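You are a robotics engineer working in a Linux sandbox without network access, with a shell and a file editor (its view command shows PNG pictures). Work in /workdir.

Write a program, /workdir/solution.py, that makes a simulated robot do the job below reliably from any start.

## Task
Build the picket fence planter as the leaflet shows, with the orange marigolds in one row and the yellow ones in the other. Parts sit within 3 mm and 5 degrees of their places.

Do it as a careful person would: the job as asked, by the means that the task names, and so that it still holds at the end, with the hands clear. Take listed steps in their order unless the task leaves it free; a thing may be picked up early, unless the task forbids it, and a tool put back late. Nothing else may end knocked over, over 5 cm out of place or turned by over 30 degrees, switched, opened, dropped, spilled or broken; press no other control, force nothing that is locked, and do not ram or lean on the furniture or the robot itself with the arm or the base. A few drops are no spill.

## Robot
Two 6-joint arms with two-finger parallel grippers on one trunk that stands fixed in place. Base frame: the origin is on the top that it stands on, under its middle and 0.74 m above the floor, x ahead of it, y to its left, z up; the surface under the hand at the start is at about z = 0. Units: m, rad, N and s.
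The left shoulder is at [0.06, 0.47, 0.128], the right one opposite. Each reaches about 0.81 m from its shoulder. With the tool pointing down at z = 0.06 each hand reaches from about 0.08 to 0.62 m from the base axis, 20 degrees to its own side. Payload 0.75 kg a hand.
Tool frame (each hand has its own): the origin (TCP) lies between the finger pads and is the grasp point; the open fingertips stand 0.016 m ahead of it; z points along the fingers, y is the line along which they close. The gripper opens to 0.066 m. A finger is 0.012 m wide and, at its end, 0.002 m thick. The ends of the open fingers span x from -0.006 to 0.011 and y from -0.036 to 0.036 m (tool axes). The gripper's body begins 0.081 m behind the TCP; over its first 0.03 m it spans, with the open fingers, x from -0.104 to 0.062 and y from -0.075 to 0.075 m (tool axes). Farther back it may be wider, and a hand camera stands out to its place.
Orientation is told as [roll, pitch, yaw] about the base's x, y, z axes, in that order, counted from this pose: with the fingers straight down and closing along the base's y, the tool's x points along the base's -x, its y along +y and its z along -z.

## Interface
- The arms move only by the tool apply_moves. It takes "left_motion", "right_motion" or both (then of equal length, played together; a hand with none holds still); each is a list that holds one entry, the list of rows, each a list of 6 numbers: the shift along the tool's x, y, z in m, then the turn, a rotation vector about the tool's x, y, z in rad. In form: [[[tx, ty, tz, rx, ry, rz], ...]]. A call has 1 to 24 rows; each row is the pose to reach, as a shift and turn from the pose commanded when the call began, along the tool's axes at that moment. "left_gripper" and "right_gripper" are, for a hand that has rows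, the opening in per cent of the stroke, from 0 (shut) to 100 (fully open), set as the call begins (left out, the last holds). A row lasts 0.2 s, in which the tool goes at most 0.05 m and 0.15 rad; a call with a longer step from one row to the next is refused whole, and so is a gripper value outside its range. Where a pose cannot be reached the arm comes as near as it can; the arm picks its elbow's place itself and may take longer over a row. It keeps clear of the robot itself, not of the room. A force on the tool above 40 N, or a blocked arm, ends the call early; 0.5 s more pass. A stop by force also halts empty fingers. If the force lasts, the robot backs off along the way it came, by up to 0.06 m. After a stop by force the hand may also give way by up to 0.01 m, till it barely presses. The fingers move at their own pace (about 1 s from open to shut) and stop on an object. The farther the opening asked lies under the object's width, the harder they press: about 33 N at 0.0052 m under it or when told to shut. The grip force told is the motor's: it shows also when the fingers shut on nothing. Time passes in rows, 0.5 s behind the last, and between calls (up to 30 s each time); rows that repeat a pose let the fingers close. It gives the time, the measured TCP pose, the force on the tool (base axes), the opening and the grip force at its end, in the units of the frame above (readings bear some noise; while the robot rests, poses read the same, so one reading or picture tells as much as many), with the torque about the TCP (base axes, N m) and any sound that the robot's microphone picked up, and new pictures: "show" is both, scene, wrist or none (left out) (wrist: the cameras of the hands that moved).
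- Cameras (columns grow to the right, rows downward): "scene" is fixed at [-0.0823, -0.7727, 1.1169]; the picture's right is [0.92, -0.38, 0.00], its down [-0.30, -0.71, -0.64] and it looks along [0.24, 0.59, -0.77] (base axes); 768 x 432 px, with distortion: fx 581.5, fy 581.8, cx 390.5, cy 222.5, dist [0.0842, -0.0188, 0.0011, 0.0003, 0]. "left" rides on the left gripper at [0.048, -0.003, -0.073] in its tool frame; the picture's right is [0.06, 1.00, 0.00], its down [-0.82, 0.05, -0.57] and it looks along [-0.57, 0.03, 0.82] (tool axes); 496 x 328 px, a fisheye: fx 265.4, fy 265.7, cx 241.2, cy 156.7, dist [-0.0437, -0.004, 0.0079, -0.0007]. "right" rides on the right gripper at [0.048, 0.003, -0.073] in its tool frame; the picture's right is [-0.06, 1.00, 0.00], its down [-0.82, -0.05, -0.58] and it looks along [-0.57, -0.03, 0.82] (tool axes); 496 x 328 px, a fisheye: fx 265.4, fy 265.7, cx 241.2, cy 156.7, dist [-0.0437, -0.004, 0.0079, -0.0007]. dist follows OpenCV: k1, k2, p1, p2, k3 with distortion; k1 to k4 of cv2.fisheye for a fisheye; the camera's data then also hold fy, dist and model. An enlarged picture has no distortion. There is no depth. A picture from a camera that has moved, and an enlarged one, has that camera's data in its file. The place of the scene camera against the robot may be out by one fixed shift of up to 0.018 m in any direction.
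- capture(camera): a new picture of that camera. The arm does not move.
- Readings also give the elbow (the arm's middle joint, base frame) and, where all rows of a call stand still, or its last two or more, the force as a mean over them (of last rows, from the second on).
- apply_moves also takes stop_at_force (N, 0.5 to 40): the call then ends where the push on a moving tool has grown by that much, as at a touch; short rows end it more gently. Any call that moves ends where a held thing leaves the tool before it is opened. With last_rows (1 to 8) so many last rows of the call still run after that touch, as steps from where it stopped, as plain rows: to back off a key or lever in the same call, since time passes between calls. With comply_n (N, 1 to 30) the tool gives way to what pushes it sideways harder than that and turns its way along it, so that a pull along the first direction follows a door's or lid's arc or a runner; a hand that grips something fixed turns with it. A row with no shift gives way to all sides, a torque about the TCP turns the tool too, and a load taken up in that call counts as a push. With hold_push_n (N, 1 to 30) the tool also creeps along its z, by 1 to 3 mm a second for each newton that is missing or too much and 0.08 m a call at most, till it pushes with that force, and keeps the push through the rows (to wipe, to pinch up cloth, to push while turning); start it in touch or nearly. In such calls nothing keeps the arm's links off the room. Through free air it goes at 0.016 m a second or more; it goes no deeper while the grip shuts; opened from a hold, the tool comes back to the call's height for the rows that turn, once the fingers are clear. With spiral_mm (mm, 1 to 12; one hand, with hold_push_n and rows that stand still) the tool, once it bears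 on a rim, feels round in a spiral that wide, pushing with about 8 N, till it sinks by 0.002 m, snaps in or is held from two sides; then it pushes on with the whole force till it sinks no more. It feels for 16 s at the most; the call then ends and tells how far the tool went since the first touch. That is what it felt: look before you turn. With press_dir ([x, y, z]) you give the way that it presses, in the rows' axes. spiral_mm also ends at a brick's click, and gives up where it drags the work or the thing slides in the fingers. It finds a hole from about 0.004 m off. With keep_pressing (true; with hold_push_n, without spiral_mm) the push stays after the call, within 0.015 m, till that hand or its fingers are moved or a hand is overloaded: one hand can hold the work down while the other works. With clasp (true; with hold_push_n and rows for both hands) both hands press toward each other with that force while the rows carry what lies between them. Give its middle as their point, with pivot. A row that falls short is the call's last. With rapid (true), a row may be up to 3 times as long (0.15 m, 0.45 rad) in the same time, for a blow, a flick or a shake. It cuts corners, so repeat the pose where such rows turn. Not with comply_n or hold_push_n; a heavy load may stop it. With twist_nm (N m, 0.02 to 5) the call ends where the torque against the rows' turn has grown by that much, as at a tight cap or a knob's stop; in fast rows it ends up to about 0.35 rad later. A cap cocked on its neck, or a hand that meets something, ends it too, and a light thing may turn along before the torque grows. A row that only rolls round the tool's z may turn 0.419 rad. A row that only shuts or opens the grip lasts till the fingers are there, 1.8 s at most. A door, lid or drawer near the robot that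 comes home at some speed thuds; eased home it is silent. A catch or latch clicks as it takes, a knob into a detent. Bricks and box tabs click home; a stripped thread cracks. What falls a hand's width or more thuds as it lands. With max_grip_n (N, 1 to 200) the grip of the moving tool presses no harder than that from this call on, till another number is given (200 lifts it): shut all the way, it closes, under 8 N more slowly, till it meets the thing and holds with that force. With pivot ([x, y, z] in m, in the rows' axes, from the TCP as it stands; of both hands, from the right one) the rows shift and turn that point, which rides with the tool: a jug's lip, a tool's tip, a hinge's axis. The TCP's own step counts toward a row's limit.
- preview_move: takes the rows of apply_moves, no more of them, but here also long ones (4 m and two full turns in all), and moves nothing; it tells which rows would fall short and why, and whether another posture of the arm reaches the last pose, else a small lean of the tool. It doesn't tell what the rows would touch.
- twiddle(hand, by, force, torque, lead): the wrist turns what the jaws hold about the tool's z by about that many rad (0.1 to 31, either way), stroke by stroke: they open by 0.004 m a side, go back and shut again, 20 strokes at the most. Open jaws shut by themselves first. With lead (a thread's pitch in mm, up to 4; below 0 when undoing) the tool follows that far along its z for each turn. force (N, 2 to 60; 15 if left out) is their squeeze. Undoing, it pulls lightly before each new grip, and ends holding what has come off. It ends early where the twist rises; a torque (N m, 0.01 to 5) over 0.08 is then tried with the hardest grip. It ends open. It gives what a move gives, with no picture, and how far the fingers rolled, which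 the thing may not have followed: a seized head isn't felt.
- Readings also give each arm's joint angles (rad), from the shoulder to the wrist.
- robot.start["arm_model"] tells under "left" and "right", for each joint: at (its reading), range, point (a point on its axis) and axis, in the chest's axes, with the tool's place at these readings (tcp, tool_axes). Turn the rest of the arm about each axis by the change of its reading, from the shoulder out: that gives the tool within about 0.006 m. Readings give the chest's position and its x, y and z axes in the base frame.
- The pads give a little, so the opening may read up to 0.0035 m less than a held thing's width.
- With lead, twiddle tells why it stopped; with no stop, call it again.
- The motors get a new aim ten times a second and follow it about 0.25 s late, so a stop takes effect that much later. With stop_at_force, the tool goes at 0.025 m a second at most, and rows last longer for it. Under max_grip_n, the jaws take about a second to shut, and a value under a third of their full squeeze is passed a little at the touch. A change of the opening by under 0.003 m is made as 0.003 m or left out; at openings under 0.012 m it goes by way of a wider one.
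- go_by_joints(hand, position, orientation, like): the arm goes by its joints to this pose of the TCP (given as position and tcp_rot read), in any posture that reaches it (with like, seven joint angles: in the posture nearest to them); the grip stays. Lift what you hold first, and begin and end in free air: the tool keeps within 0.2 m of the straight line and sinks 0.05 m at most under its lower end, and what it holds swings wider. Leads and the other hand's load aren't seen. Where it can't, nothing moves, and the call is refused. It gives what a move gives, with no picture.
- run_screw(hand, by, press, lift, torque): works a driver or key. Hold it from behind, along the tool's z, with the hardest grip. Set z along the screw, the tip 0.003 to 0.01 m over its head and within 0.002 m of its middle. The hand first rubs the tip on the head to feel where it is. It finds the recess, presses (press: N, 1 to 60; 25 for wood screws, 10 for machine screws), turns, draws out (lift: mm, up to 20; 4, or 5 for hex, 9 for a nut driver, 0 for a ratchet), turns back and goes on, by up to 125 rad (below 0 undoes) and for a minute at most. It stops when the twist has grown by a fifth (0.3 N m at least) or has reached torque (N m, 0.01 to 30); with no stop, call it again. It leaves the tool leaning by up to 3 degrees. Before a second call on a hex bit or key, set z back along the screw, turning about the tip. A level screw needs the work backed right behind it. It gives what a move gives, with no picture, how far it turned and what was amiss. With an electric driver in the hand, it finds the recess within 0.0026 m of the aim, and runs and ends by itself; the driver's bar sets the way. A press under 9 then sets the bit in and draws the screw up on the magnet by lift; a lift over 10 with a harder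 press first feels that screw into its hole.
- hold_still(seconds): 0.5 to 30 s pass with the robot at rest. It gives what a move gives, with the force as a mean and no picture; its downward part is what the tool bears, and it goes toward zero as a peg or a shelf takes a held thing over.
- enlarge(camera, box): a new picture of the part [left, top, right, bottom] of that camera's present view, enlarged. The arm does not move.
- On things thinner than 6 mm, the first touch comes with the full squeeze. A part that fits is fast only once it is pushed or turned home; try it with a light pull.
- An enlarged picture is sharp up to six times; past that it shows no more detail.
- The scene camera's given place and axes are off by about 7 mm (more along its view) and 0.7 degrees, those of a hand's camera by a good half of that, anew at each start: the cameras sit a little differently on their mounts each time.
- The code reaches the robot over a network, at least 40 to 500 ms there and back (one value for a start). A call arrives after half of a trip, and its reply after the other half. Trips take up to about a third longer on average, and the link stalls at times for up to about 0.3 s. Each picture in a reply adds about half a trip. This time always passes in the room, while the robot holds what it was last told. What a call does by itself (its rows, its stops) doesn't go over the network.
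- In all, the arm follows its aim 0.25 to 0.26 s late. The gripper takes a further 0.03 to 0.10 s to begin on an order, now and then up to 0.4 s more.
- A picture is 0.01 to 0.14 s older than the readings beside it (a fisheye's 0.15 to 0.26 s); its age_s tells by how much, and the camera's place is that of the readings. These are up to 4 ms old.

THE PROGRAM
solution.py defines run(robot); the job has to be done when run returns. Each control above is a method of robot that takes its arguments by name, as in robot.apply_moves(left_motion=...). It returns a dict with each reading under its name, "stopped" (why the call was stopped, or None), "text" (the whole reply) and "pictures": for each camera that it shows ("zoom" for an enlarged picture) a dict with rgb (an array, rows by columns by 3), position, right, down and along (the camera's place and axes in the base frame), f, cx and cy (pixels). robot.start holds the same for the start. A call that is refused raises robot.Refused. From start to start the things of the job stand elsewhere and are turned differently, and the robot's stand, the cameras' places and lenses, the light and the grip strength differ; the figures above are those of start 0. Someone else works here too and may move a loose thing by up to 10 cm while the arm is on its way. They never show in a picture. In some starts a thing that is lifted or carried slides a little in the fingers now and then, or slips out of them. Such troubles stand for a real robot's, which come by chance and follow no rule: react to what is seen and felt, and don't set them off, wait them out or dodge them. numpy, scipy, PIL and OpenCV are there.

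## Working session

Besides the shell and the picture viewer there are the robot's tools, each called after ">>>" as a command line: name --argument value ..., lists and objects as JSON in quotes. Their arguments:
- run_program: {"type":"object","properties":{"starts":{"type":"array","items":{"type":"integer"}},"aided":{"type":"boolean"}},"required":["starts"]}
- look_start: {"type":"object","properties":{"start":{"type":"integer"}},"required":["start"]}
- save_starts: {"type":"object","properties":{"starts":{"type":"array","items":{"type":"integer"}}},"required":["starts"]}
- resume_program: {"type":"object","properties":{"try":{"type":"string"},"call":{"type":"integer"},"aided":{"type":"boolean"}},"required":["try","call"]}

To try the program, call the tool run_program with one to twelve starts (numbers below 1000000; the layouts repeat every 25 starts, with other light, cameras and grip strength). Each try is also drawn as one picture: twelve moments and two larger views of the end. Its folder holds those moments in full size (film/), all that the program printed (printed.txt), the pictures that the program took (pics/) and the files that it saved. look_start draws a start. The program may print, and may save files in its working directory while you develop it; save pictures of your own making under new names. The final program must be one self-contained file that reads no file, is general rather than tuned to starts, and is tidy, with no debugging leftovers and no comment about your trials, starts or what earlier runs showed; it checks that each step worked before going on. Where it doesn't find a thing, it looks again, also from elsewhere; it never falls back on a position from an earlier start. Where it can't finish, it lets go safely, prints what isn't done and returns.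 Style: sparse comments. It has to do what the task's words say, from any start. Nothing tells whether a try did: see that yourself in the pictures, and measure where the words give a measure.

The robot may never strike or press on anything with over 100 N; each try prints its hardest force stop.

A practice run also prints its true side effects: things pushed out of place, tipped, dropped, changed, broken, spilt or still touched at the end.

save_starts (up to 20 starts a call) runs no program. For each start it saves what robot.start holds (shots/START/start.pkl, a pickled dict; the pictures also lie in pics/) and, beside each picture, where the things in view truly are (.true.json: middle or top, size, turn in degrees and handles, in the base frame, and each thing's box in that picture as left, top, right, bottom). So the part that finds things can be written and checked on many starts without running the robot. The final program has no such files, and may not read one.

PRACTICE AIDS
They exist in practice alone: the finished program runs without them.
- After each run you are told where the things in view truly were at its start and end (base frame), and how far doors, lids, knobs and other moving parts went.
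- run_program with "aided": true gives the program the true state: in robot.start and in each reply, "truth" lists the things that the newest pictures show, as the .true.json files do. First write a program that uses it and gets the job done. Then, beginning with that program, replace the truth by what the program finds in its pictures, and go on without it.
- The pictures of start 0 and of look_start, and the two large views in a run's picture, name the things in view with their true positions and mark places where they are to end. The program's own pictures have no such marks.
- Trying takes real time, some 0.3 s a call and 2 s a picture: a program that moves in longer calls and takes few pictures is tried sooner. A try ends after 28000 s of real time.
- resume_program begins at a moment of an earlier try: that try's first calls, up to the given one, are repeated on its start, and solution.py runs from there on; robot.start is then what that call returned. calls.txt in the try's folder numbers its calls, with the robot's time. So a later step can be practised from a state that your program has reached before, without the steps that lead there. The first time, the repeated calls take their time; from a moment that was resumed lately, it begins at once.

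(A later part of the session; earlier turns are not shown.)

>>> run_program --starts '[46,50,52,53,54,55,56,60,64,69,73,74]'

```text
start 46: the program ran to its end; ended at 1640 s after 793 calls; force stops 0; side effects: none; picture: runs/021_start46/film.png
truly, at the start (base frame, m): planter base middle [0.406, -0.017, 0.035], turned 178.0 degrees; stem block middle [0.228, -0.029, 0.018], turned -82.0 degrees; long fence panel middle [0.295, 0.325, 0.043], turned -79.0 degrees; long fence panel middle [0.35, 0.336, 0.043], turned -79.0 degrees; short fence panel middle [0.373, -0.307, 0.043], turned -90.0 degrees; short fence panel middle [0.429, -0.307, 0.043], turned -90.0 degrees; plastic marigold middle [0.483, 0.238, 0.011], turned -141.0 degrees; plastic marigold middle [0.267, 0.089, 0.01], turned 110.0 degrees; plastic marigold middle [0.42, 0.142, 0.011], turned -8.0 degrees; plastic marigold middle [0.131, -0.063, 0.011], turned -156.0 degrees; plastic marigold middle [0.454, -0.151, 0.011], turned 43.0 degrees; plastic marigold middle [0.181, -0.278, 0.01], turned 13.0 degrees; long panel holder middle [0.323, 0.33, 0.01], turned -79.0 degrees; flower stand middle [0.295, -0.165, 0.02], turned 0.0 degrees; flower stand middle [0.271, 0.163, 0.02], turned 3.0 degrees; leaflet middle [0.658, -0.008, 0.133], turned -90.0 degrees
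truly, at the end (base frame, m): planter base middle [0.408, -0.017, 0.035], turned 178.0 degrees; stem block middle [0.408, -0.016, 0.03], turned -2.0 degrees; long fence panel middle [0.407, -0.06, 0.047], turned -2.0 degrees; long fence panel middle [0.41, 0.024, 0.047], turned -2.0 degrees; short fence panel middle [0.495, -0.02, 0.047], turned 88.0 degrees; short fence panel middle [0.321, -0.014, 0.047], turned 88.0 degrees; plastic marigold middle [0.443, -0.037, 0.067], turned 118.0 degrees; plastic marigold middle [0.474, 0.001, 0.082], turned -131.0 degrees; plastic marigold middle [0.395, -0.036, 0.067], turned 105.0 degrees; plastic marigold middle [0.419, 0.003, 0.082], turned 180.0 degrees; plastic marigold middle [0.347, -0.03, 0.067], turned 56.0 degrees; plastic marigold middle [0.374, 0.0, 0.082], turned 52.0 degrees; long panel holder middle [0.324, 0.33, 0.01], turned -79.0 degrees; short panel holder middle [0.404, -0.307, 0.01], turned -90.0 degrees; flower stand middle [0.271, 0.163, 0.02], turned 3.0 degrees; flower stand middle [0.295, -0.165, 0.02], turned 0.0 degrees

start 50: the program ran to its end; ended at 1165 s after 707 calls; force stops 0; side effects: none; picture: runs/021_start50/film.png
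truly, at the start (base frame, m): planter base middle [0.284, -0.042, 0.035], turned -86.0 degrees; stem block middle [0.423, -0.112, 0.018], turned -125.0 degrees; long fence panel middle [0.17, 0.284, 0.043], turned -78.0 degrees; long fence panel middle [0.225, 0.295, 0.043], turned -78.0 degrees; short fence panel middle [0.302, -0.362, 0.043], turned -99.0 degrees; short fence panel middle [0.357, -0.371, 0.043], turned -99.0 degrees; plastic marigold middle [0.435, 0.203, 0.012], turned -24.0 degrees; plastic marigold middle [0.333, 0.331, 0.01], turned 48.0 degrees; plastic marigold middle [0.425, -0.005, 0.011], turned 156.0 degrees; plastic marigold middle [0.157, -0.287, 0.011], turned -119.0 degrees; plastic marigold middle [0.103, -0.039, 0.011], turned -169.0 degrees; plastic marigold middle [0.402, -0.249, 0.01], turned 142.0 degrees; flower stand middle [0.245, 0.115, 0.02], turned 0.0 degrees; flower stand middle [0.245, -0.215, 0.02], turned 0.0 degrees; long panel holder middle [0.197, 0.29, 0.01], turned -78.0 degrees; leaflet middle [0.605, -0.053, 0.133], turned -90.0 degrees
truly, at the end (base frame, m): planter base middle [0.287, -0.043, 0.035], turned -86.0 degrees; stem block middle [0.287, -0.043, 0.03], turned 94.0 degrees; long fence panel middle [0.328, -0.041, 0.047], turned -86.0 degrees; long fence panel middle [0.245, -0.046, 0.047], turned -86.0 degrees; short fence panel middle [0.292, -0.13, 0.047], turned -176.0 degrees; short fence panel middle [0.281, 0.043, 0.047], turned 4.0 degrees; plastic marigold middle [0.263, 0.02, 0.067], turned -29.0 degrees; plastic marigold middle [0.304, -0.001, 0.082], turned -29.0 degrees; plastic marigold middle [0.274, -0.083, 0.067], turned 80.0 degrees; plastic marigold middle [0.308, -0.051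, 0.082], turned 112.0 degrees; plastic marigold middle [0.27, -0.03, 0.067], turned 103.0 degrees; plastic marigold middle [0.311, -0.106, 0.082], turned 77.0 degrees; short panel holder middle [0.335, -0.367, 0.01], turned -100.0 degrees; long panel holder middle [0.199, 0.29, 0.01], turned -79.0 degrees; flower stand middle [0.245, -0.215, 0.02], turned 0.0 degrees; stock carton middle [0.62, -0.57, 0.055], turned -93.0 degrees

start 52: the program ran to its end; ended at 1372 s after 799 calls; force stops 0; side effects: none; picture: runs/021_start52/film.png
truly, at the start (base frame, m): planter base middle [0.398, -0.065, 0.035], turned 131.0 degrees; stem block middle [0.09, -0.106, 0.018], turned -167.0 degrees; long fence panel middle [0.322, 0.26, 0.043], turned -90.0 degrees; long fence panel middle [0.378, 0.26, 0.043], turned -90.0 degrees; short fence panel middle [0.339, -0.324, 0.043], turned -89.0 degrees; short fence panel middle [0.395, -0.323, 0.043], turned -89.0 degrees; plastic marigold middle [0.145, 0.214, 0.011], turned -11.0 degrees; plastic marigold middle [0.191, 0.013, 0.01], turned -22.0 degrees; plastic marigold middle [0.478, 0.217, 0.011], turned -71.0 degrees; plastic marigold middle [0.274, -0.145, 0.01], turned 154.0 degrees; plastic marigold middle [0.471, -0.433, 0.011], turned -78.0 degrees; plastic marigold middle [0.527, -0.133, 0.01], turned 152.0 degrees; flower stand middle [0.295, 0.115, 0.02], turned 0.0 degrees; flower stand middle [0.295, -0.215, 0.02], turned 0.0 degrees; long panel holder middle [0.35, 0.26, 0.01], turned -90.0 degrees; short panel holder middle [0.367, -0.324, 0.01], turned -89.0 degrees
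truly, at the end (base frame, m): planter base middle [0.399, -0.067, 0.035], turned 131.0 degrees; stem block middle [0.4, -0.067, 0.03], turned 131.0 degrees; long fence panel middle [0.431, -0.04, 0.047], turned 131.0 degrees; long fence panel middle [0.367, -0.094, 0.047], turned 131.0 degrees; short fence panel middle [0.343, -0.001, 0.047], turned 41.0 degrees; short fence panel middle [0.456, -0.132, 0.047], turned 41.0 degrees; plastic marigold middle [0.382, -0.069, 0.067], turned 105.0 degrees; plastic marigold middle [0.426, -0.065, 0.082], turned 25.0 degrees; plastic marigold middle [0.349, -0.031, 0.067], turned 60.0 degrees; plastic marigold middle [0.454, -0.107, 0.082], turned -82.0 degrees; plastic marigold middle [0.412, -0.104, 0.067], turned -169.0 degrees; plastic marigold middle [0.393, -0.027, 0.082], turned 131.0 degrees; short panel holder middle [0.372, -0.323, 0.01], turned -89.0 degrees; long panel holder middle [0.35, 0.26, 0.01], turned -90.0 degrees; flower stand middle [0.295, -0.216, 0.02], turned 0.0 degrees; stock carton middle [0.67, -0.57, 0.055], turned -93.0 degrees
Setback: the orange marigold does not sit in its place
Setback: the orange marigold does not sit in its place

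start 53: the program ran to its end; ended at 1503 s after 797 calls; force stops 0; side effects: none; picture: runs/021_start53/film.png
truly, at the start (base frame, m): planter base middle [0.4, -0.05, 0.035], turned -90.0 degrees; stem block middle [0.293, -0.055, 0.018], turned -83.0 degrees; long fence panel middle [0.283, 0.291, 0.043], turned -105.0 degrees; long fence panel middle [0.337, 0.277, 0.043], turned -105.0 degrees; short fence panel middle [0.347, -0.367, 0.043], turned -89.0 degrees; short fence panel middle [0.403, -0.366, 0.043], turned -89.0 degrees; plastic marigold middle [0.19, -0.085, 0.012], turned -53.0 degrees; plastic marigold middle [0.6, 0.205, 0.011], turned -45.0 degrees; plastic marigold middle [0.476, -0.1, 0.018], turned 86.0 degrees; plastic marigold middle [0.237, -0.327, 0.011], turned 170.0 degrees; plastic marigold middle [0.459, -0.344, 0.02], turned 113.0 degrees; plastic marigold middle [0.408, -0.108, 0.023], turned -175.0 degrees; flower stand middle [0.345, 0.115, 0.02], turned 0.0 degrees; long panel holder middle [0.31, 0.284, 0.01], turned -105.0 degrees; flower stand middle [0.371, -0.2, 0.02], turned -5.0 degrees; short panel holder middle [0.375, -0.367, 0.01], turned -89.0 degrees
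truly, at the end (base frame, m): planter base middle [0.404, -0.054, 0.035], turned -90.0 degrees; stem block middle [0.404, -0.055, 0.03], turned 90.0 degrees; long fence panel middle [0.362, -0.055, 0.047], turned -90.0 degrees; long fence panel middle [0.446, -0.054, 0.047], turned -90.0 degrees; short fence panel middle [0.404, 0.033, 0.047], turned 180.0 degrees; short fence panel middle [0.404, -0.141, 0.047], turned 0.0 degrees; plastic marigold middle [0.389, 0.006, 0.067], turned 55.0 degrees; plastic marigold middle [0.419, -0.115, 0.082], turned 58.0 degrees; plastic marigold middle [0.389, -0.044, 0.067], turned 146.0 degrees; plastic marigold middle [0.422, -0.07, 0.082], turned 90.0 degrees; plastic marigold middle [0.388, -0.094, 0.067], turned 127.0 degrees; plastic marigold middle [0.423, -0.02, 0.082], turned -100.0 degrees; short panel holder middle [0.376, -0.367, 0.01], turned -88.0 degrees; long panel holder middle [0.309, 0.285, 0.01], turned -104.0 degrees; flower stand middle [0.371, -0.201, 0.02], turned -5.0 degrees; flower stand middle [0.345, 0.115, 0.02], turned 0.0 degrees

start 54: the program ran to its end; ended at 1295 s after 796 calls; force stops 0; side effects: none; picture: runs/021_start54/film.png
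truly, at the start (base frame, m): planter base middle [0.389, -0.158, 0.035], turned -86.0 degrees; stem block middle [0.239, -0.129, 0.018], turned -107.0 degrees; long fence panel middle [0.336, 0.177, 0.043], turned -126.0 degrees; long fence panel middle [0.381, 0.144, 0.043], turned -126.0 degrees; short fence panel middle [0.457, -0.431, 0.043], turned -79.0 degrees; short fence panel middle [0.511, -0.42, 0.043], turned -79.0 degrees; plastic marigold middle [0.493, 0.048, 0.011], turned 119.0 degrees; plastic marigold middle [0.528, -0.227, 0.011], turned 21.0 degrees; plastic marigold middle [0.548, -0.103, 0.012], turned -163.0 degrees; plastic marigold middle [0.093, -0.221, 0.011], turned -12.0 degrees; plastic marigold middle [0.509, -0.325, 0.011], turned -129.0 degrees; plastic marigold middle [0.241, -0.5, 0.01], turned 69.0 degrees; flower stand middle [0.345, -0.315, 0.02], turned 0.0 degrees; flower stand middle [0.345, 0.015, 0.02], turned 0.0 degrees; short panel holder middle [0.484, -0.426, 0.01], turned -79.0 degrees; long panel holder middle [0.359, 0.161, 0.01], turned -126.0 degrees
truly, at the end (base frame, m): planter base middle [0.391, -0.154, 0.035], turned -85.0 degrees; stem block middle [0.392, -0.154, 0.03], turned -85.0 degrees; long fence panel middle [0.349, -0.158, 0.047], turned -86.0 degrees; long fence panel middle [0.434, -0.15, 0.047], turned -85.0 degrees; short fence panel middle [0.385, -0.067, 0.047], turned 5.0 degrees; short fence panel middle [0.399, -0.241, 0.047], turned 5.0 degrees; plastic marigold middle [0.367, -0.091, 0.067], turned 41.0 degrees; plastic marigold middle [0.418, -0.217, 0.082], turned 95.0 degrees; plastic marigold middle [0.376, -0.145, 0.067], turned 88.0 degrees; plastic marigold middle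 [0.408, -0.163, 0.082], turned 96.0 degrees; plastic marigold middle [0.38, -0.195, 0.067], turned 108.0 degrees; plastic marigold middle [0.409, -0.117, 0.082], turned 59.0 degrees; flower stand middle [0.345, -0.315, 0.02], turned 0.0 degrees; short panel holder middle [0.485, -0.426, 0.01], turned -79.0 degrees; long panel holder middle [0.36, 0.16, 0.01], turned -127.0 degrees
Setback: the stem block does not sit in its place
Setback: there is no way to take the stem block

start 55: the program ran to its end; ended at 1413 s after 765 calls; force stops 0; side effects: none; picture: runs/021_start55/film.png
truly, at the start (base frame, m): planter base middle [0.298, -0.054, 0.035], turned -77.0 degrees; stem block middle [0.141, -0.027, 0.018], turned -71.0 degrees; long fence panel middle [0.272, 0.26, 0.043], turned -90.0 degrees; long fence panel middle [0.328, 0.26, 0.043], turned -90.0 degrees; short fence panel middle [0.268, -0.367, 0.043], turned -88.0 degrees; short fence panel middle [0.324, -0.365, 0.043], turned -88.0 degrees; plastic marigold middle [0.205, 0.188, 0.011], turned 152.0 degrees; plastic marigold middle [0.391, 0.169, 0.011], turned 146.0 degrees; plastic marigold middle [0.126, 0.213, 0.011], turned 105.0 degrees; plastic marigold middle [0.449, -0.122, 0.011], turned 6.0 degrees; plastic marigold middle [0.337, -0.451, 0.011], turned 39.0 degrees; plastic marigold middle [0.062, -0.229, 0.01], turned -12.0 degrees; flower stand middle [0.245, 0.115, 0.02], turned 0.0 degrees; flower stand middle [0.245, -0.215, 0.02], turned 0.0 degrees; long panel holder middle [0.3, 0.26, 0.01], turned -90.0 degrees; short panel holder middle [0.296, -0.366, 0.01], turned -88.0 degrees
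truly, at the end (base frame, m): planter base middle [0.3, -0.054, 0.035], turned -77.0 degrees; stem block middle [0.3, -0.054, 0.03], turned 103.0 degrees; long fence panel middle [0.259, -0.063, 0.047], turned -77.0 degrees; long fence panel middle [0.34, -0.045, 0.047], turned -77.0 degrees; short fence panel middle [0.281, 0.032, 0.047], turned -167.0 degrees; short fence panel middle [0.319, -0.139, 0.047], turned 13.0 degrees; plastic marigold middle [0.268, 0.001, 0.067], turned -23.0 degrees; plastic marigold middle [0.318, -0.065, 0.082], turned -23.0 degrees; plastic marigold middle [0.294, -0.095, 0.067], turned 103.0 degrees; plastic marigold middle [0.334, -0.112, 0.082], turned -153.0 degrees; plastic marigold middle [0.281, -0.043, 0.067], turned 120.0 degrees; plastic marigold middle [0.311, -0.015, 0.082], turned 77.0 degrees; short panel holder middle [0.299, -0.365, 0.01], turned -89.0 degrees; long panel holder middle [0.3, 0.26, 0.01], turned -90.0 degrees; flower stand middle [0.245, -0.215, 0.02], turned 0.0 degrees; stock carton middle [0.62, -0.57, 0.055], turned -93.0 degrees
Setback: the left arm stopped: stopped in row 2 (left hand): the held thing left the tool; the commanded pose is now the measured one
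Setback: the yellow marigold is not seen in the hand

start 56: the program ran to its end; ended at 1317 s after 767 calls; force stops 0; side effects: none; picture: runs/021_start56/film.png
truly, at the start (base frame, m): planter base middle [0.438, -0.058, 0.035], turned 7.0 degrees; stem block middle [0.285, -0.036, 0.018], turned 88.0 degrees; long fence panel middle [0.418, 0.267, 0.043], turned -70.0 degrees; long fence panel middle [0.47, 0.286, 0.043], turned -70.0 degrees; short fence panel middle [0.369, -0.318, 0.043], turned -116.0 degrees; short fence panel middle [0.42, -0.342, 0.043], turned -116.0 degrees; plastic marigold middle [0.24, 0.223, 0.012], turned 141.0 degrees; plastic marigold middle [0.135, -0.021, 0.01], turned 16.0 degrees; plastic marigold middle [0.513, 0.061, 0.011], turned 175.0 degrees; plastic marigold middle [0.526, -0.173, 0.011], turned 7.0 degrees; plastic marigold middle [0.125, -0.222, 0.011], turned -129.0 degrees; plastic marigold middle [0.551, -0.332, 0.01], turned 102.0 degrees; flower stand middle [0.345, -0.215, 0.02], turned 0.0 degrees; flower stand middle [0.345, 0.115, 0.02], turned 0.0 degrees; long panel holder middle [0.444, 0.277, 0.01], turned -70.0 degrees; short panel holder middle [0.395, -0.33, 0.01], turned -116.0 degrees
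truly, at the end (base frame, m): planter base middle [0.438, -0.056, 0.035], turned 7.0 degrees; stem block middle [0.438, -0.056, 0.03], turned 7.0 degrees; long fence panel middle [0.444, -0.098, 0.047], turned -173.0 degrees; long fence panel middle [0.433, -0.014, 0.047], turned 7.0 degrees; short fence panel middle [0.352, -0.067, 0.047], turned -83.0 degrees; short fence panel middle [0.525, -0.046, 0.047], turned -84.0 degrees; plastic marigold middle [0.498, -0.033, 0.067], turned 12.0 degrees; plastic marigold middle [0.479, -0.071, 0.082], turned -9.0 degrees; plastic marigold middle [0.398, -0.045, 0.067], turned 24.0 degrees; plastic marigold middle [0.376, -0.083, 0.082], turned 83.0 degrees; plastic marigold middle [0.446, -0.036, 0.067], turned 69.0 degrees; plastic marigold middle [0.43, -0.077, 0.082], turned -177.0 degrees; short panel holder middle [0.393, -0.329, 0.01], turned -117.0 degrees; long panel holder middle [0.442, 0.276, 0.01], turned -70.0 degrees; flower stand middle [0.345, -0.215, 0.02], turned 0.0 degrees; flower stand middle [0.345, 0.115, 0.02], turned 0.0 degrees

start 60: the program ran to its end; ended at 1218 s after 716 calls; force stops 0; side effects: none; picture: runs/021_start60/film.png
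truly, at the start (base frame, m): planter base middle [0.435, -0.122, 0.035], turned 155.0 degrees; stem block middle [0.258, -0.097, 0.018], turned 81.0 degrees; long fence panel middle [0.322, 0.21, 0.043], turned -90.0 degrees; long fence panel middle [0.378, 0.21, 0.043], turned -90.0 degrees; short fence panel middle [0.3, -0.42, 0.043], turned -77.0 degrees; short fence panel middle [0.355, -0.407, 0.043], turned -77.0 degrees; plastic marigold middle [0.133, -0.222, 0.011], turned -79.0 degrees; plastic marigold middle [0.21, 0.214, 0.01], turned 179.0 degrees; plastic marigold middle [0.609, 0.235, 0.011], turned -68.0 degrees; plastic marigold middle [0.105, -0.124, 0.011], turned -114.0 degrees; plastic marigold middle [0.198, -0.353, 0.011], turned -97.0 degrees; plastic marigold middle [0.471, -0.332, 0.011], turned 178.0 degrees; flower stand middle [0.295, 0.065, 0.02], turned 0.0 degrees; flower stand middle [0.295, -0.265, 0.02], turned 0.0 degrees; long panel holder middle [0.35, 0.21, 0.01], turned -90.0 degrees; short panel holder middle [0.327, -0.414, 0.01], turned -77.0 degrees
truly, at the end (base frame, m): planter base middle [0.435, -0.122, 0.035], turned 155.0 degrees; stem block middle [0.435, -0.123, 0.03], turned -25.0 degrees; long fence panel middle [0.418, -0.16, 0.047], turned 155.0 degrees; long fence panel middle [0.453, -0.084, 0.047], turned -25.0 degrees; short fence panel middle [0.515, -0.158, 0.047], turned 65.0 degrees; short fence panel middle [0.357, -0.085, 0.047], turned 65.0 degrees; plastic marigold middle [0.414, -0.135, 0.067], turned 154.0 degrees; plastic marigold middle [0.455, -0.116, 0.082], turned -25.0 degrees; plastic marigold middle [0.373, -0.113, 0.067], turned 83.0 degrees; plastic marigold middle [0.498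, -0.13, 0.082], turned 137.0 degrees; plastic marigold middle [0.461, -0.156, 0.067], turned 119.0 degrees; plastic marigold middle [0.407, -0.088, 0.082], turned 65.0 degrees; short panel holder middle [0.333, -0.413, 0.01], turned -77.0 degrees; flower stand middle [0.295, -0.265, 0.02], turned 0.0 degrees; long panel holder middle [0.349, 0.21, 0.01], turned -90.0 degrees

start 64: the program ran to its end; ended at 1604 s after 787 calls; force stops 0; side effects: none; picture: runs/021_start64/film.png
truly, at the start (base frame, m): planter base middle [0.404, -0.039, 0.035], turned -153.0 degrees; stem block middle [0.203, -0.006, 0.018], turned -90.0 degrees; long fence panel middle [0.387, 0.292, 0.043], turned -103.0 degrees; long fence panel middle [0.442, 0.28, 0.043], turned -103.0 degrees; short fence panel middle [0.352, -0.304, 0.043], turned -85.0 degrees; short fence panel middle [0.407, -0.299, 0.043], turned -85.0 degrees; plastic marigold middle [0.097, -0.151, 0.011], turned -80.0 degrees; plastic marigold middle [0.27, 0.188, 0.01], turned 131.0 degrees; plastic marigold middle [0.408, 0.151, 0.011], turned 38.0 degrees; plastic marigold middle [0.221, -0.337, 0.01], turned -44.0 degrees; plastic marigold middle [0.129, -0.278, 0.012], turned -102.0 degrees; plastic marigold middle [0.376, -0.18, 0.011], turned -103.0 degrees; flower stand middle [0.311, 0.111, 0.02], turned 0.0 degrees; flower stand middle [0.295, -0.215, 0.02], turned 0.0 degrees; short panel holder middle [0.38, -0.301, 0.01], turned -85.0 degrees; long panel holder middle [0.415, 0.286, 0.01], turned -103.0 degrees
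truly, at the end (base frame, m): planter base middle [0.407, -0.04, 0.035], turned -154.0 degrees; stem block middle [0.407, -0.039, 0.03], turned 26.0 degrees; long fence panel middle [0.425, -0.077, 0.047], turned -154.0 degrees; long fence panel middle [0.388, -0.003, 0.047], turned -154.0 degrees; short fence panel middle [0.484, -0.002, 0.047], turned 117.0 degrees; short fence panel middle [0.329, -0.078, 0.047], turned 116.0 degrees; plastic marigold middle [0.097, -0.151, 0.011], turned -80.0 degrees; plastic marigold middle [0.356, -0.08, 0.082], turned 19.0 degrees; plastic marigold middle [0.408, 0.151, 0.011], turned 38.0 degrees; plastic marigold middle [0.402, -0.058, 0.082], turned -169.0 degrees; plastic marigold middle [0.129, -0.275, 0.011], turned -102.0 degrees; plastic marigold middle [0.376, -0.18, 0.011], turned -103.0 degrees; short panel holder middle [0.383, -0.301, 0.01], turned -86.0 degrees; long panel holder middle [0.416, 0.286, 0.01], turned -103.0 degrees; flower stand middle [0.295, -0.215, 0.02], turned 0.0 degrees; stock carton middle [0.67, -0.57, 0.055], turned -93.0 degrees
Setback: the stem block is not seen in the hand
Setback: the left arm cannot reach on
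Setback: there is no way to take the orange marigold
Setback: there is no way to take the orange marigold
Setback: there is no way to take the orange marigold
Setback: there is no way to take the orange marigold
Setback: there is no way to take the orange marigold
Setback: there is no way to take the orange marigold
Setback: there is no way to take the orange marigold
Setback: there is no way to take the orange marigold
Setback: there is no way to take the orange marigold
Setback: there is no way to take the orange marigold
Setback: there is no way to take the orange marigold
Setback: there is no way to take the orange marigold
Setback: there is no way to take the orange marigold
Setback: there is no way to take the orange marigold
Setback: there is no way to take the orange marigold
Setback: there is no way to take the orange marigold
Setback: there is no way to take the orange marigold
Setback: there is no way to take the orange marigold
Setback: there is no way to take the orange marigold
Setback: there is no way to take the orange marigold
Setback: there is no way to take the orange marigold
Setback: there is no way to take the orange marigold
Setback: there is no way to take the orange marigold
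Setback: there is no way to take the orange marigold
Not done: still to be put in: orange marigold, yellow marigold, yellow marigold, yellow marigold

start 69: the program ran to its end; ended at 1382 s after 812 calls; force stops 0; side effects: none; picture: runs/021_start69/film.png
truly, at the start (base frame, m): planter base middle [0.408, -0.088, 0.035], turned 144.0 degrees; stem block middle [0.149, -0.165, 0.018], turned -136.0 degrees; long fence panel middle [0.322, 0.228, 0.043], turned -89.0 degrees; long fence panel middle [0.378, 0.229, 0.043], turned -89.0 degrees; short fence panel middle [0.242, -0.405, 0.043], turned -82.0 degrees; short fence panel middle [0.298, -0.398, 0.043], turned -82.0 degrees; plastic marigold middle [0.536, 0.211, 0.012], turned 86.0 degrees; plastic marigold middle [0.177, -0.034, 0.01], turned 80.0 degrees; plastic marigold middle [0.239, 0.159, 0.011], turned 163.0 degrees; plastic marigold middle [0.468, -0.264, 0.01], turned 10.0 degrees; plastic marigold middle [0.445, -0.449, 0.011], turned -34.0 degrees; plastic marigold middle [0.394, -0.288, 0.01], turned 0.0 degrees; flower stand middle [0.295, 0.065, 0.02], turned 0.0 degrees; flower stand middle [0.279, -0.281, 0.02], turned 0.0 degrees; long panel holder middle [0.35, 0.229, 0.01], turned -89.0 degrees; short panel holder middle [0.27, -0.401, 0.01], turned -82.0 degrees
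truly, at the end (base frame, m): planter base middle [0.359, -0.084, 0.035], turned 144.0 degrees; stem block middle [0.36, -0.084, 0.03], turned 144.0 degrees; long fence panel middle [0.383, -0.05, 0.047], turned -36.0 degrees; long fence panel middle [0.335, -0.119, 0.047], turned 144.0 degrees; short fence panel middle [0.288, -0.033, 0.047], turned 55.0 degrees; short fence panel middle [0.43, -0.134, 0.047], turned -126.0 degrees; plastic marigold middle [0.299, -0.064, 0.067], turned 36.0 degrees; plastic marigold middle [0.38, -0.073, 0.082], turned -35.0 degrees; plastic marigold middle [0.342, -0.09, 0.067], turned 41.0 degrees; plastic marigold middle [0.417, -0.107, 0.082], turned -153.0 degrees; plastic marigold middle [0.38, -0.117, 0.067], turned -176.0 degrees; plastic marigold middle [0.337, -0.049, 0.082], turned -84.0 degrees; short panel holder middle [0.273, -0.401, 0.01], turned -83.0 degrees; flower stand middle [0.279, -0.281, 0.02], turned 0.0 degrees; long panel holder middle [0.35, 0.229, 0.01], turned -90.0 degrees
Setback: the two cameras do not agree on where the base and the stem block are

start 73: the program ran to its end; ended at 1449 s after 765 calls; force stops 0; side effects: none; picture: runs/021_start73/film.png
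truly, at the start (base frame, m): planter base middle [0.438, -0.046, 0.035], turned 179.0 degrees; stem block middle [0.215, -0.068, 0.018], turned -21.0 degrees; long fence panel middle [0.403, 0.334, 0.043], turned -51.0 degrees; long fence panel middle [0.447, 0.369, 0.043], turned -51.0 degrees; short fence panel middle [0.234, -0.269, 0.043], turned -97.0 degrees; short fence panel middle [0.29, -0.276, 0.043], turned -97.0 degrees; plastic marigold middle [0.279, 0.062, 0.011], turned -60.0 degrees; plastic marigold middle [0.184, 0.274, 0.011], turned -129.0 degrees; plastic marigold middle [0.251, 0.17, 0.051], turned 56.0 degrees; plastic marigold middle [0.442, -0.189, 0.01], turned -172.0 degrees; plastic marigold middle [0.435, -0.258, 0.011], turned -10.0 degrees; plastic marigold middle [0.435, -0.406, 0.011], turned -45.0 degrees; flower stand middle [0.306, 0.172, 0.02], turned -3.0 degrees; flower stand middle [0.295, -0.165, 0.02], turned 0.0 degrees; long panel holder middle [0.425, 0.351, 0.01], turned -51.0 degrees; short panel holder middle [0.262, -0.273, 0.01], turned -97.0 degrees
truly, at the end (base frame, m): planter base middle [0.44, -0.047, 0.035], turned 179.0 degrees; stem block middle [0.44, -0.046, 0.03], turned 179.0 degrees; long fence panel middle [0.439, -0.089, 0.047], turned -1.0 degrees; long fence panel middle [0.442, -0.006, 0.047], turned -1.0 degrees; short fence panel middle [0.353, -0.045, 0.047], turned 89.0 degrees; short fence panel middle [0.528, -0.049, 0.047], turned -91.0 degrees; plastic marigold middle [0.505, -0.032, 0.067], turned -1.0 degrees; plastic marigold middle [0.425, -0.066, 0.082], turned -12.0 degrees; plastic marigold middle [0.451, -0.03, 0.067], turned -82.0 degrees; plastic marigold middle [0.375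, -0.065, 0.082], turned 8.0 degrees; plastic marigold middle [0.405, -0.03, 0.067], turned 108.0 degrees; plastic marigold middle [0.48, -0.067, 0.082], turned 174.0 degrees; long panel holder middle [0.424, 0.351, 0.01], turned -51.0 degrees; short panel holder middle [0.262, -0.273, 0.01], turned -97.0 degrees; flower stand middle [0.306, 0.172, 0.02], turned -3.0 degrees; flower stand middle [0.295, -0.165, 0.02], turned 0.0 degrees
Setback: the yellow marigold does not go in

start 74: the program ran to its end; ended at 1264 s after 735 calls; force stops 0; side effects: none; picture: runs/021_start74/film.png
truly, at the start (base frame, m): planter base middle [0.329, -0.146, 0.035], turned 134.0 degrees; stem block middle [0.164, -0.139, 0.018], turned -82.0 degrees; long fence panel middle [0.341, 0.184, 0.043], turned -58.0 degrees; long fence panel middle [0.389, 0.214, 0.043], turned -58.0 degrees; short fence panel middle [0.218, -0.419, 0.043], turned -102.0 degrees; short fence panel middle [0.273, -0.431, 0.043], turned -102.0 degrees; plastic marigold middle [0.198, 0.247, 0.011], turned -129.0 degrees; plastic marigold middle [0.381, 0.091, 0.018], turned -36.0 degrees; plastic marigold middle [0.132, 0.118, 0.012], turned 150.0 degrees; plastic marigold middle [0.054, -0.166, 0.011], turned -14.0 degrees; plastic marigold middle [0.481, -0.457, 0.011], turned -108.0 degrees; plastic marigold middle [0.052, -0.263, 0.011], turned 152.0 degrees; long panel holder middle [0.365, 0.199, 0.01], turned -58.0 degrees; flower stand middle [0.245, 0.015, 0.02], turned 0.0 degrees; leaflet middle [0.565, -0.152, 0.133], turned -87.0 degrees; flower stand middle [0.245, -0.315, 0.02], turned 0.0 degrees
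truly, at the end (base frame, m): planter base middle [0.332, -0.147, 0.035], turned 134.0 degrees; stem block middle [0.333, -0.147, 0.03], turned -46.0 degrees; long fence panel middle [0.302, -0.176, 0.047], turned -46.0 degrees; long fence panel middle [0.363, -0.117, 0.047], turned -46.0 degrees; short fence panel middle [0.393, -0.209, 0.047], turned -136.0 degrees; short fence panel middle [0.271, -0.084, 0.047], turned -135.0 degrees; plastic marigold middle [0.314, -0.15, 0.067], turned 64.0 degrees; plastic marigold middle [0.323, -0.107, 0.082], turned 100.0 degrees; plastic marigold middle [0.349, -0.187, 0.067], turned 151.0 degrees; plastic marigold middle [0.389, -0.176, 0.082], turned 97.0 degrees; plastic marigold middle [0.28, -0.114, 0.067], turned 122.0 degrees; plastic marigold middle [0.357, -0.146, 0.082], turned 110.0 degrees; short panel holder middle [0.249, -0.426, 0.01], turned -102.0 degrees; flower stand middle [0.245, -0.315, 0.02], turned 0.0 degrees; long panel holder middle [0.364, 0.199, 0.01], turned -57.0 degrees; stock carton middle [0.62, -0.67, 0.055], turned -93.0 degrees
```

```bash
cd /workdir; for s in 52 54 55 64 73; do echo == $s; grep -v "steer\|  mark" runs/021_start$s/dbg.txt | grep -m2 -B5 -A3 "TROUBLE" | sed 's/ marigold//; s/  */ /g; s/\[ /[/g; s/cpu.*//' | cut -c1-140; done; grep -h trust runs/021_*/dbg.txt | cut -c1-70
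```

```text
== 52
1298 c769 check yellow OK sh 0.79 n 128 last 0.69/80 tries 2 [0.6 -0.5 -0.4 -11.6 -19.9 0. ] fit066.jpg
1298 c769 check yellow OK sh 0.76 n 119 last 0.62/70 tries 2 [-0.6 -1.2 0.2 -16.1 0.3 -12.8] fit067.jpg
1298 c769 check yellow OK sh 0.70 n 117 last 0.70/61 tries 2 [-0.4 -0.1 0.2 -7.1 3. 0. ] fit068.jpg
1304 c771 check orange OK sh 0.69 n 220 last 0.83/70 tries 2 [-0. -0.5 -0.4 -2.3 5.1 0. ] fit069.jpg
1308 c773 check orange OK sh 0.70 n 315 last 0.69/94 tries 2 [-0.2 -0.1 0.2 -0.1 2.2 0.4] fit070.jpg
1308 c773 TROUBLE the orange does not sit in its place ['run', 'build', 'advance', 'check']
1308 c773 pick -> right orange cost 2.56 tip[3. 0. 122.] z[0.57 0. -0.82] x[-0.8 0. -0.6] w30 at [411. -65. 12.] 
1319 c777 locate orange OK sh 0.72 n 210 last 0.71/106 tries 2 [1.3 1.1 0.2 10.5 -23.3 0. ] fit071.jpg
1326 c781 check long panel OK sh 0.69 n 261 last 0.68/149 tries 2 [-0. -0.4 0.1 -7.1 0. 0. ] fit072.jpg
--
1326 c781 check yellow OK sh 0.81 n 127 last 0.73/81 tries 2 [0. -0.1 0.1 -0.7 -0.7 -0. ] fit079.jpg
1326 c781 check yellow OK sh 0.74 n 121 last 0.65/70 tries 2 [0.1 -0.5 0.1 -5.5 -1.4 0. ] fit080.jpg
1326 c781 check yellow OK sh 0.69 n 116 last 0.63/61 tries 2 [-0.5 -0.1 0.2 -0.2 6.7 0. ] fit081.jpg
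1332 c783 check orange OK sh 0.70 n 217 last 0.83/69 tries 2 [0.2 -0.4 -0.4 -1. 3.5 0. ] fit082.jpg
1335 c785 check orange OK sh 0.70 n 324 last 0.74/109 tries 2 [-0.2 0. 0.3 2.1 2.5 0. ] fit083.jpg
1335 c785 TROUBLE the orange does not sit in its place ['run', 'build', 'advance', 'check']
1335 c785 pick -> right orange cost 2.55 tip[3. 0. 122.] z[0.57 0. -0.82] x[-0.8 0. -0.6] w30 at [410. -64. 12.] 
1344 c789 locate orange OK sh 0.73 n 207 last 0.75/100 tries 2 [2.8 1.3 -0. 9.4 -26. 0. ] fit084.jpg
1354 c794 check long panel OK sh 0.56 n 289 last 0.58/90 tries 8 [-0. 0.6 -0.9 10.5 -0.5 0.1] fit085.jpg
== 54
 212 c117 measure_load stem block OK sh 0.64 n 598 last 0.84/140 tries 2 [0.2 -0.1 0.1 -1.3 0.3 -0.2] fit004.jpg
 224 c130 jaws -> right gap 64.2 
 240 c140 check stem block BAD sh 0.28 n 475 last 0.18/256 tries 8 [-1. -0.7 15. -33.8 13.8 -8.8] fit005.jpg
 245 c142 check stem block BAD sh 0.20 n 739 last 0.10/264 tries 8 [-1. -0.7 15. -34.4 15.1 -7.6] fit006.jpg
 250 c144 check stem block BAD sh 0.17 n 997 last 0.12/255 tries 8 [0.1 -0.9 15. -36.3 13.2 -10.7] fit007.jpg
 250 c144 TROUBLE the stem block does not sit in its place ['deliver', 'insert', 'check']
 250 c144 search ['stem block']
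 270 c153 find -> stem block sh [] None 
 270 c153 find_fallen -> stem block sh [0.69 0.69 0.69] (array([406., -153., 53.]), array([0., 0., -1.])) 
 270 c153 pick -> None 
 270 c153 TROUBLE there is no way to take the stem block ['run', 'run', 'build', 'advance', 'fetch']
 270 c153 search ['stem block']
 292 c161 find -> stem block sh [] None 
 292 c161 find_fallen -> stem block sh [0.77 0.77 0.76] (array([406., -153., 17.]), array([0., 0., 1.])) 
== 55
 302 c142 pick -> left long panel cost 0.23 tip[-9. 0. 44.] z[-0.26 0. -0.97] x[1. 0. -0.3] w7 at [331. 261. 8.] 
 307 c144 locate long panel OK sh 0.75 n 931 last 0.86/93 tries 2 [-0. 0. -0. -0.4 -0.4 0.3] fit007.jpg
 310 c145 jaws -> left gap 19.8 
 318 c152 jaws -> left gap 5.9 
 324 c156 !! stopped in row 2 (left hand): the held thing left the tool; the commanded pose is now the measured one []
 324 c156 TROUBLE the left arm stopped: stopped in row 2 (left hand): the held thing left the tool; the commanded pose is now the measured o
 325 c157 jaws -> left gap 0.0 
 331 c160 search ['long panel']
 332 c161 jaws -> left gap 65.3 
--
1209 c646 jaws -> right gap 18.2 
1218 c653 jaws -> right gap 3.0 
1224 c658 insert right cost 0.20 stop 16 at [-12. -18. 0.]
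1235 c662 jaws -> left gap 65.7 
1243 c666 measure_load yellow BAD sh 0.50 n 159 last 0.37/69 tries 20 [-3.4 -1. 2.2 -9.2 74. 14.6] fit051.jpg
1243 c666 TROUBLE the yellow is not seen in the hand ['advance', 'deliver', 'insert', 'measure_load']
1246 c667 jaws -> right gap 3.3 
1246 c667 insert right cost 0.20 stop 16 at [-12. -18. 0.]
1262 c675 measure_load yellow OK sh 0.53 n 158 last 0.46/66 tries 20 [-2.8 0.1 2.7 -1. 71.3 8.4] fit052.jpg
== 64
 206 c90 locate stem block OK sh 0.74 n 603 last 0.87/149 tries 2 [-0.2 0.1 -0.1 -1. 0.4 0.7] fit002.jpg
 214 c97 jaws -> right gap 55.1 
 220 c102 insert right cost 0.00 stop -1 at [0. 0. 12.]
 242 c111 measure_load stem block OK sh 0.76 n 367 last 0.93/216 tries 2 [0.1 -0.6 0.3 4.8 0.6 0. ] fit003.jpg
 250 c118 measure_load stem block BAD sh 0.50 n 657 last 0.20/187 tries 8 [-0.1 0.5 0. 1.1 -0.3 -0.2] fit004.jpg
 250 c118 TROUBLE the stem block is not seen in the hand ['advance', 'deliver', 'insert', 'measure_load']
 252 c119 jaws -> right gap 55.1 
 259 c125 insert right cost 0.00 stop -1 at [0. 0. 12.]
 281 c134 measure_load stem block OK sh 0.82 n 359 last 0.94/200 tries 2 [-0.2 0.5 -6.4 -2.1 11.1 -2.5] fit005.jpg
--
 333 c163 locate long panel OK sh 0.69 n 1198 last 0.81/258 tries 2 [-0.1 0.3 -0.1 3.2 1. 0.8] fit009.jpg
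 335 c164 jaws -> left gap 20.3 
 344 c172 jaws -> left gap 5.7 
 350 c177 insert left cost 0.92 stop -1 at [0. 42. 12.]
 365 c184 measure_load long panel OK sh 0.67 n 936 last 0.79/374 tries 6 [-5.9 0.5 -15.5 9. 42.6 -8.6] fit010.jpg
 365 c184 TROUBLE the left arm cannot reach on ['insert', 'glide']
 367 c185 jaws -> left gap 5.7 
 414 c195 jaws -> left gap 14.8 
 420 c200 set_down -> 
== 73
1306 c681 jaws -> right gap 2.9 
1312 c686 insert right cost 0.80 stop 16 at [-38. 18. 0.]
1324 c691 jaws -> left gap 65.5 
1334 c695 measure_load yellow OK sh 0.52 n 175 last 0.58/74 tries 20 [0.9 -3.5 2.7 -55.9 -11.1 32.5] fit054.jpg
1342 c701 measure_load yellow OK sh 0.44 n 281 last 0.55/96 tries 8 [-0.1 -0.4 0.4 -3.6 4.9 -0.3] fit055.jpg
1366 c721 TROUBLE the yellow does not go in ['build', 'advance', 'deliver', 'insert']
1368 c722 jaws -> right gap 2.9 
1372 c725 insert right cost 1.44 stop 21 at [-38. 18. 0.]
1392 c734 measure_load yellow OK sh 0.57 n 184 last 0.56/79 tries 20 [-2.2 0.9 -0.1 6. 37.5 20.5] fit056.jpg
 198 c83 trust [0.55 0.63 0.65 0.72 0.73 0.83 0.83 0.84 0.87 0.88 0.89
 151 c81 trust [0.3  0.51 0.54 0.63 0.64 0.66 0.73 0.75 0.77 0.79 0.81
 177 c86 trust [0.34 0.43 0.48 0.53 0.59 0.6  0.65 0.7  0.73 0.78 0.83
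 188 c85 trust [0.61 0.63 0.66 0.7  0.72 0.73 0.8  0.83 0.86 0.87 0.88
 151 c82 trust [0.23 0.31 0.35 0.44 0.53 0.54 0.58 0.62 0.65 0.68 0.68
 190 c87 trust [0.43 0.61 0.66 0.73 0.76 0.83 0.84 0.85 0.86 0.86 0.88
 171 c84 trust [0.45 0.48 0.54 0.55 0.56 0.66 0.75 0.77 0.78 0.78 0.79
 152 c82 trust [0.03 0.55 0.58 0.59 0.61 0.67 0.68 0.72 0.78 0.8  0.82
 180 c84 trust [0.56 0.6  0.66 0.68 0.7  0.7  0.74 0.77 0.77 0.78 0.79
 317 c166 trust [0.39 0.45 0.53 0.58 0.58 0.59 0.6  0.62 0.66 0.67 0.6
 177 c83 trust [0.65 0.73 0.74 0.76 0.77 0.79 0.79 0.8  0.86 0.86 0.89
 166 c84 trust [0.31 0.37 0.4  0.51 0.63 0.66 0.69 0.71 0.78 0.8  0.81
```

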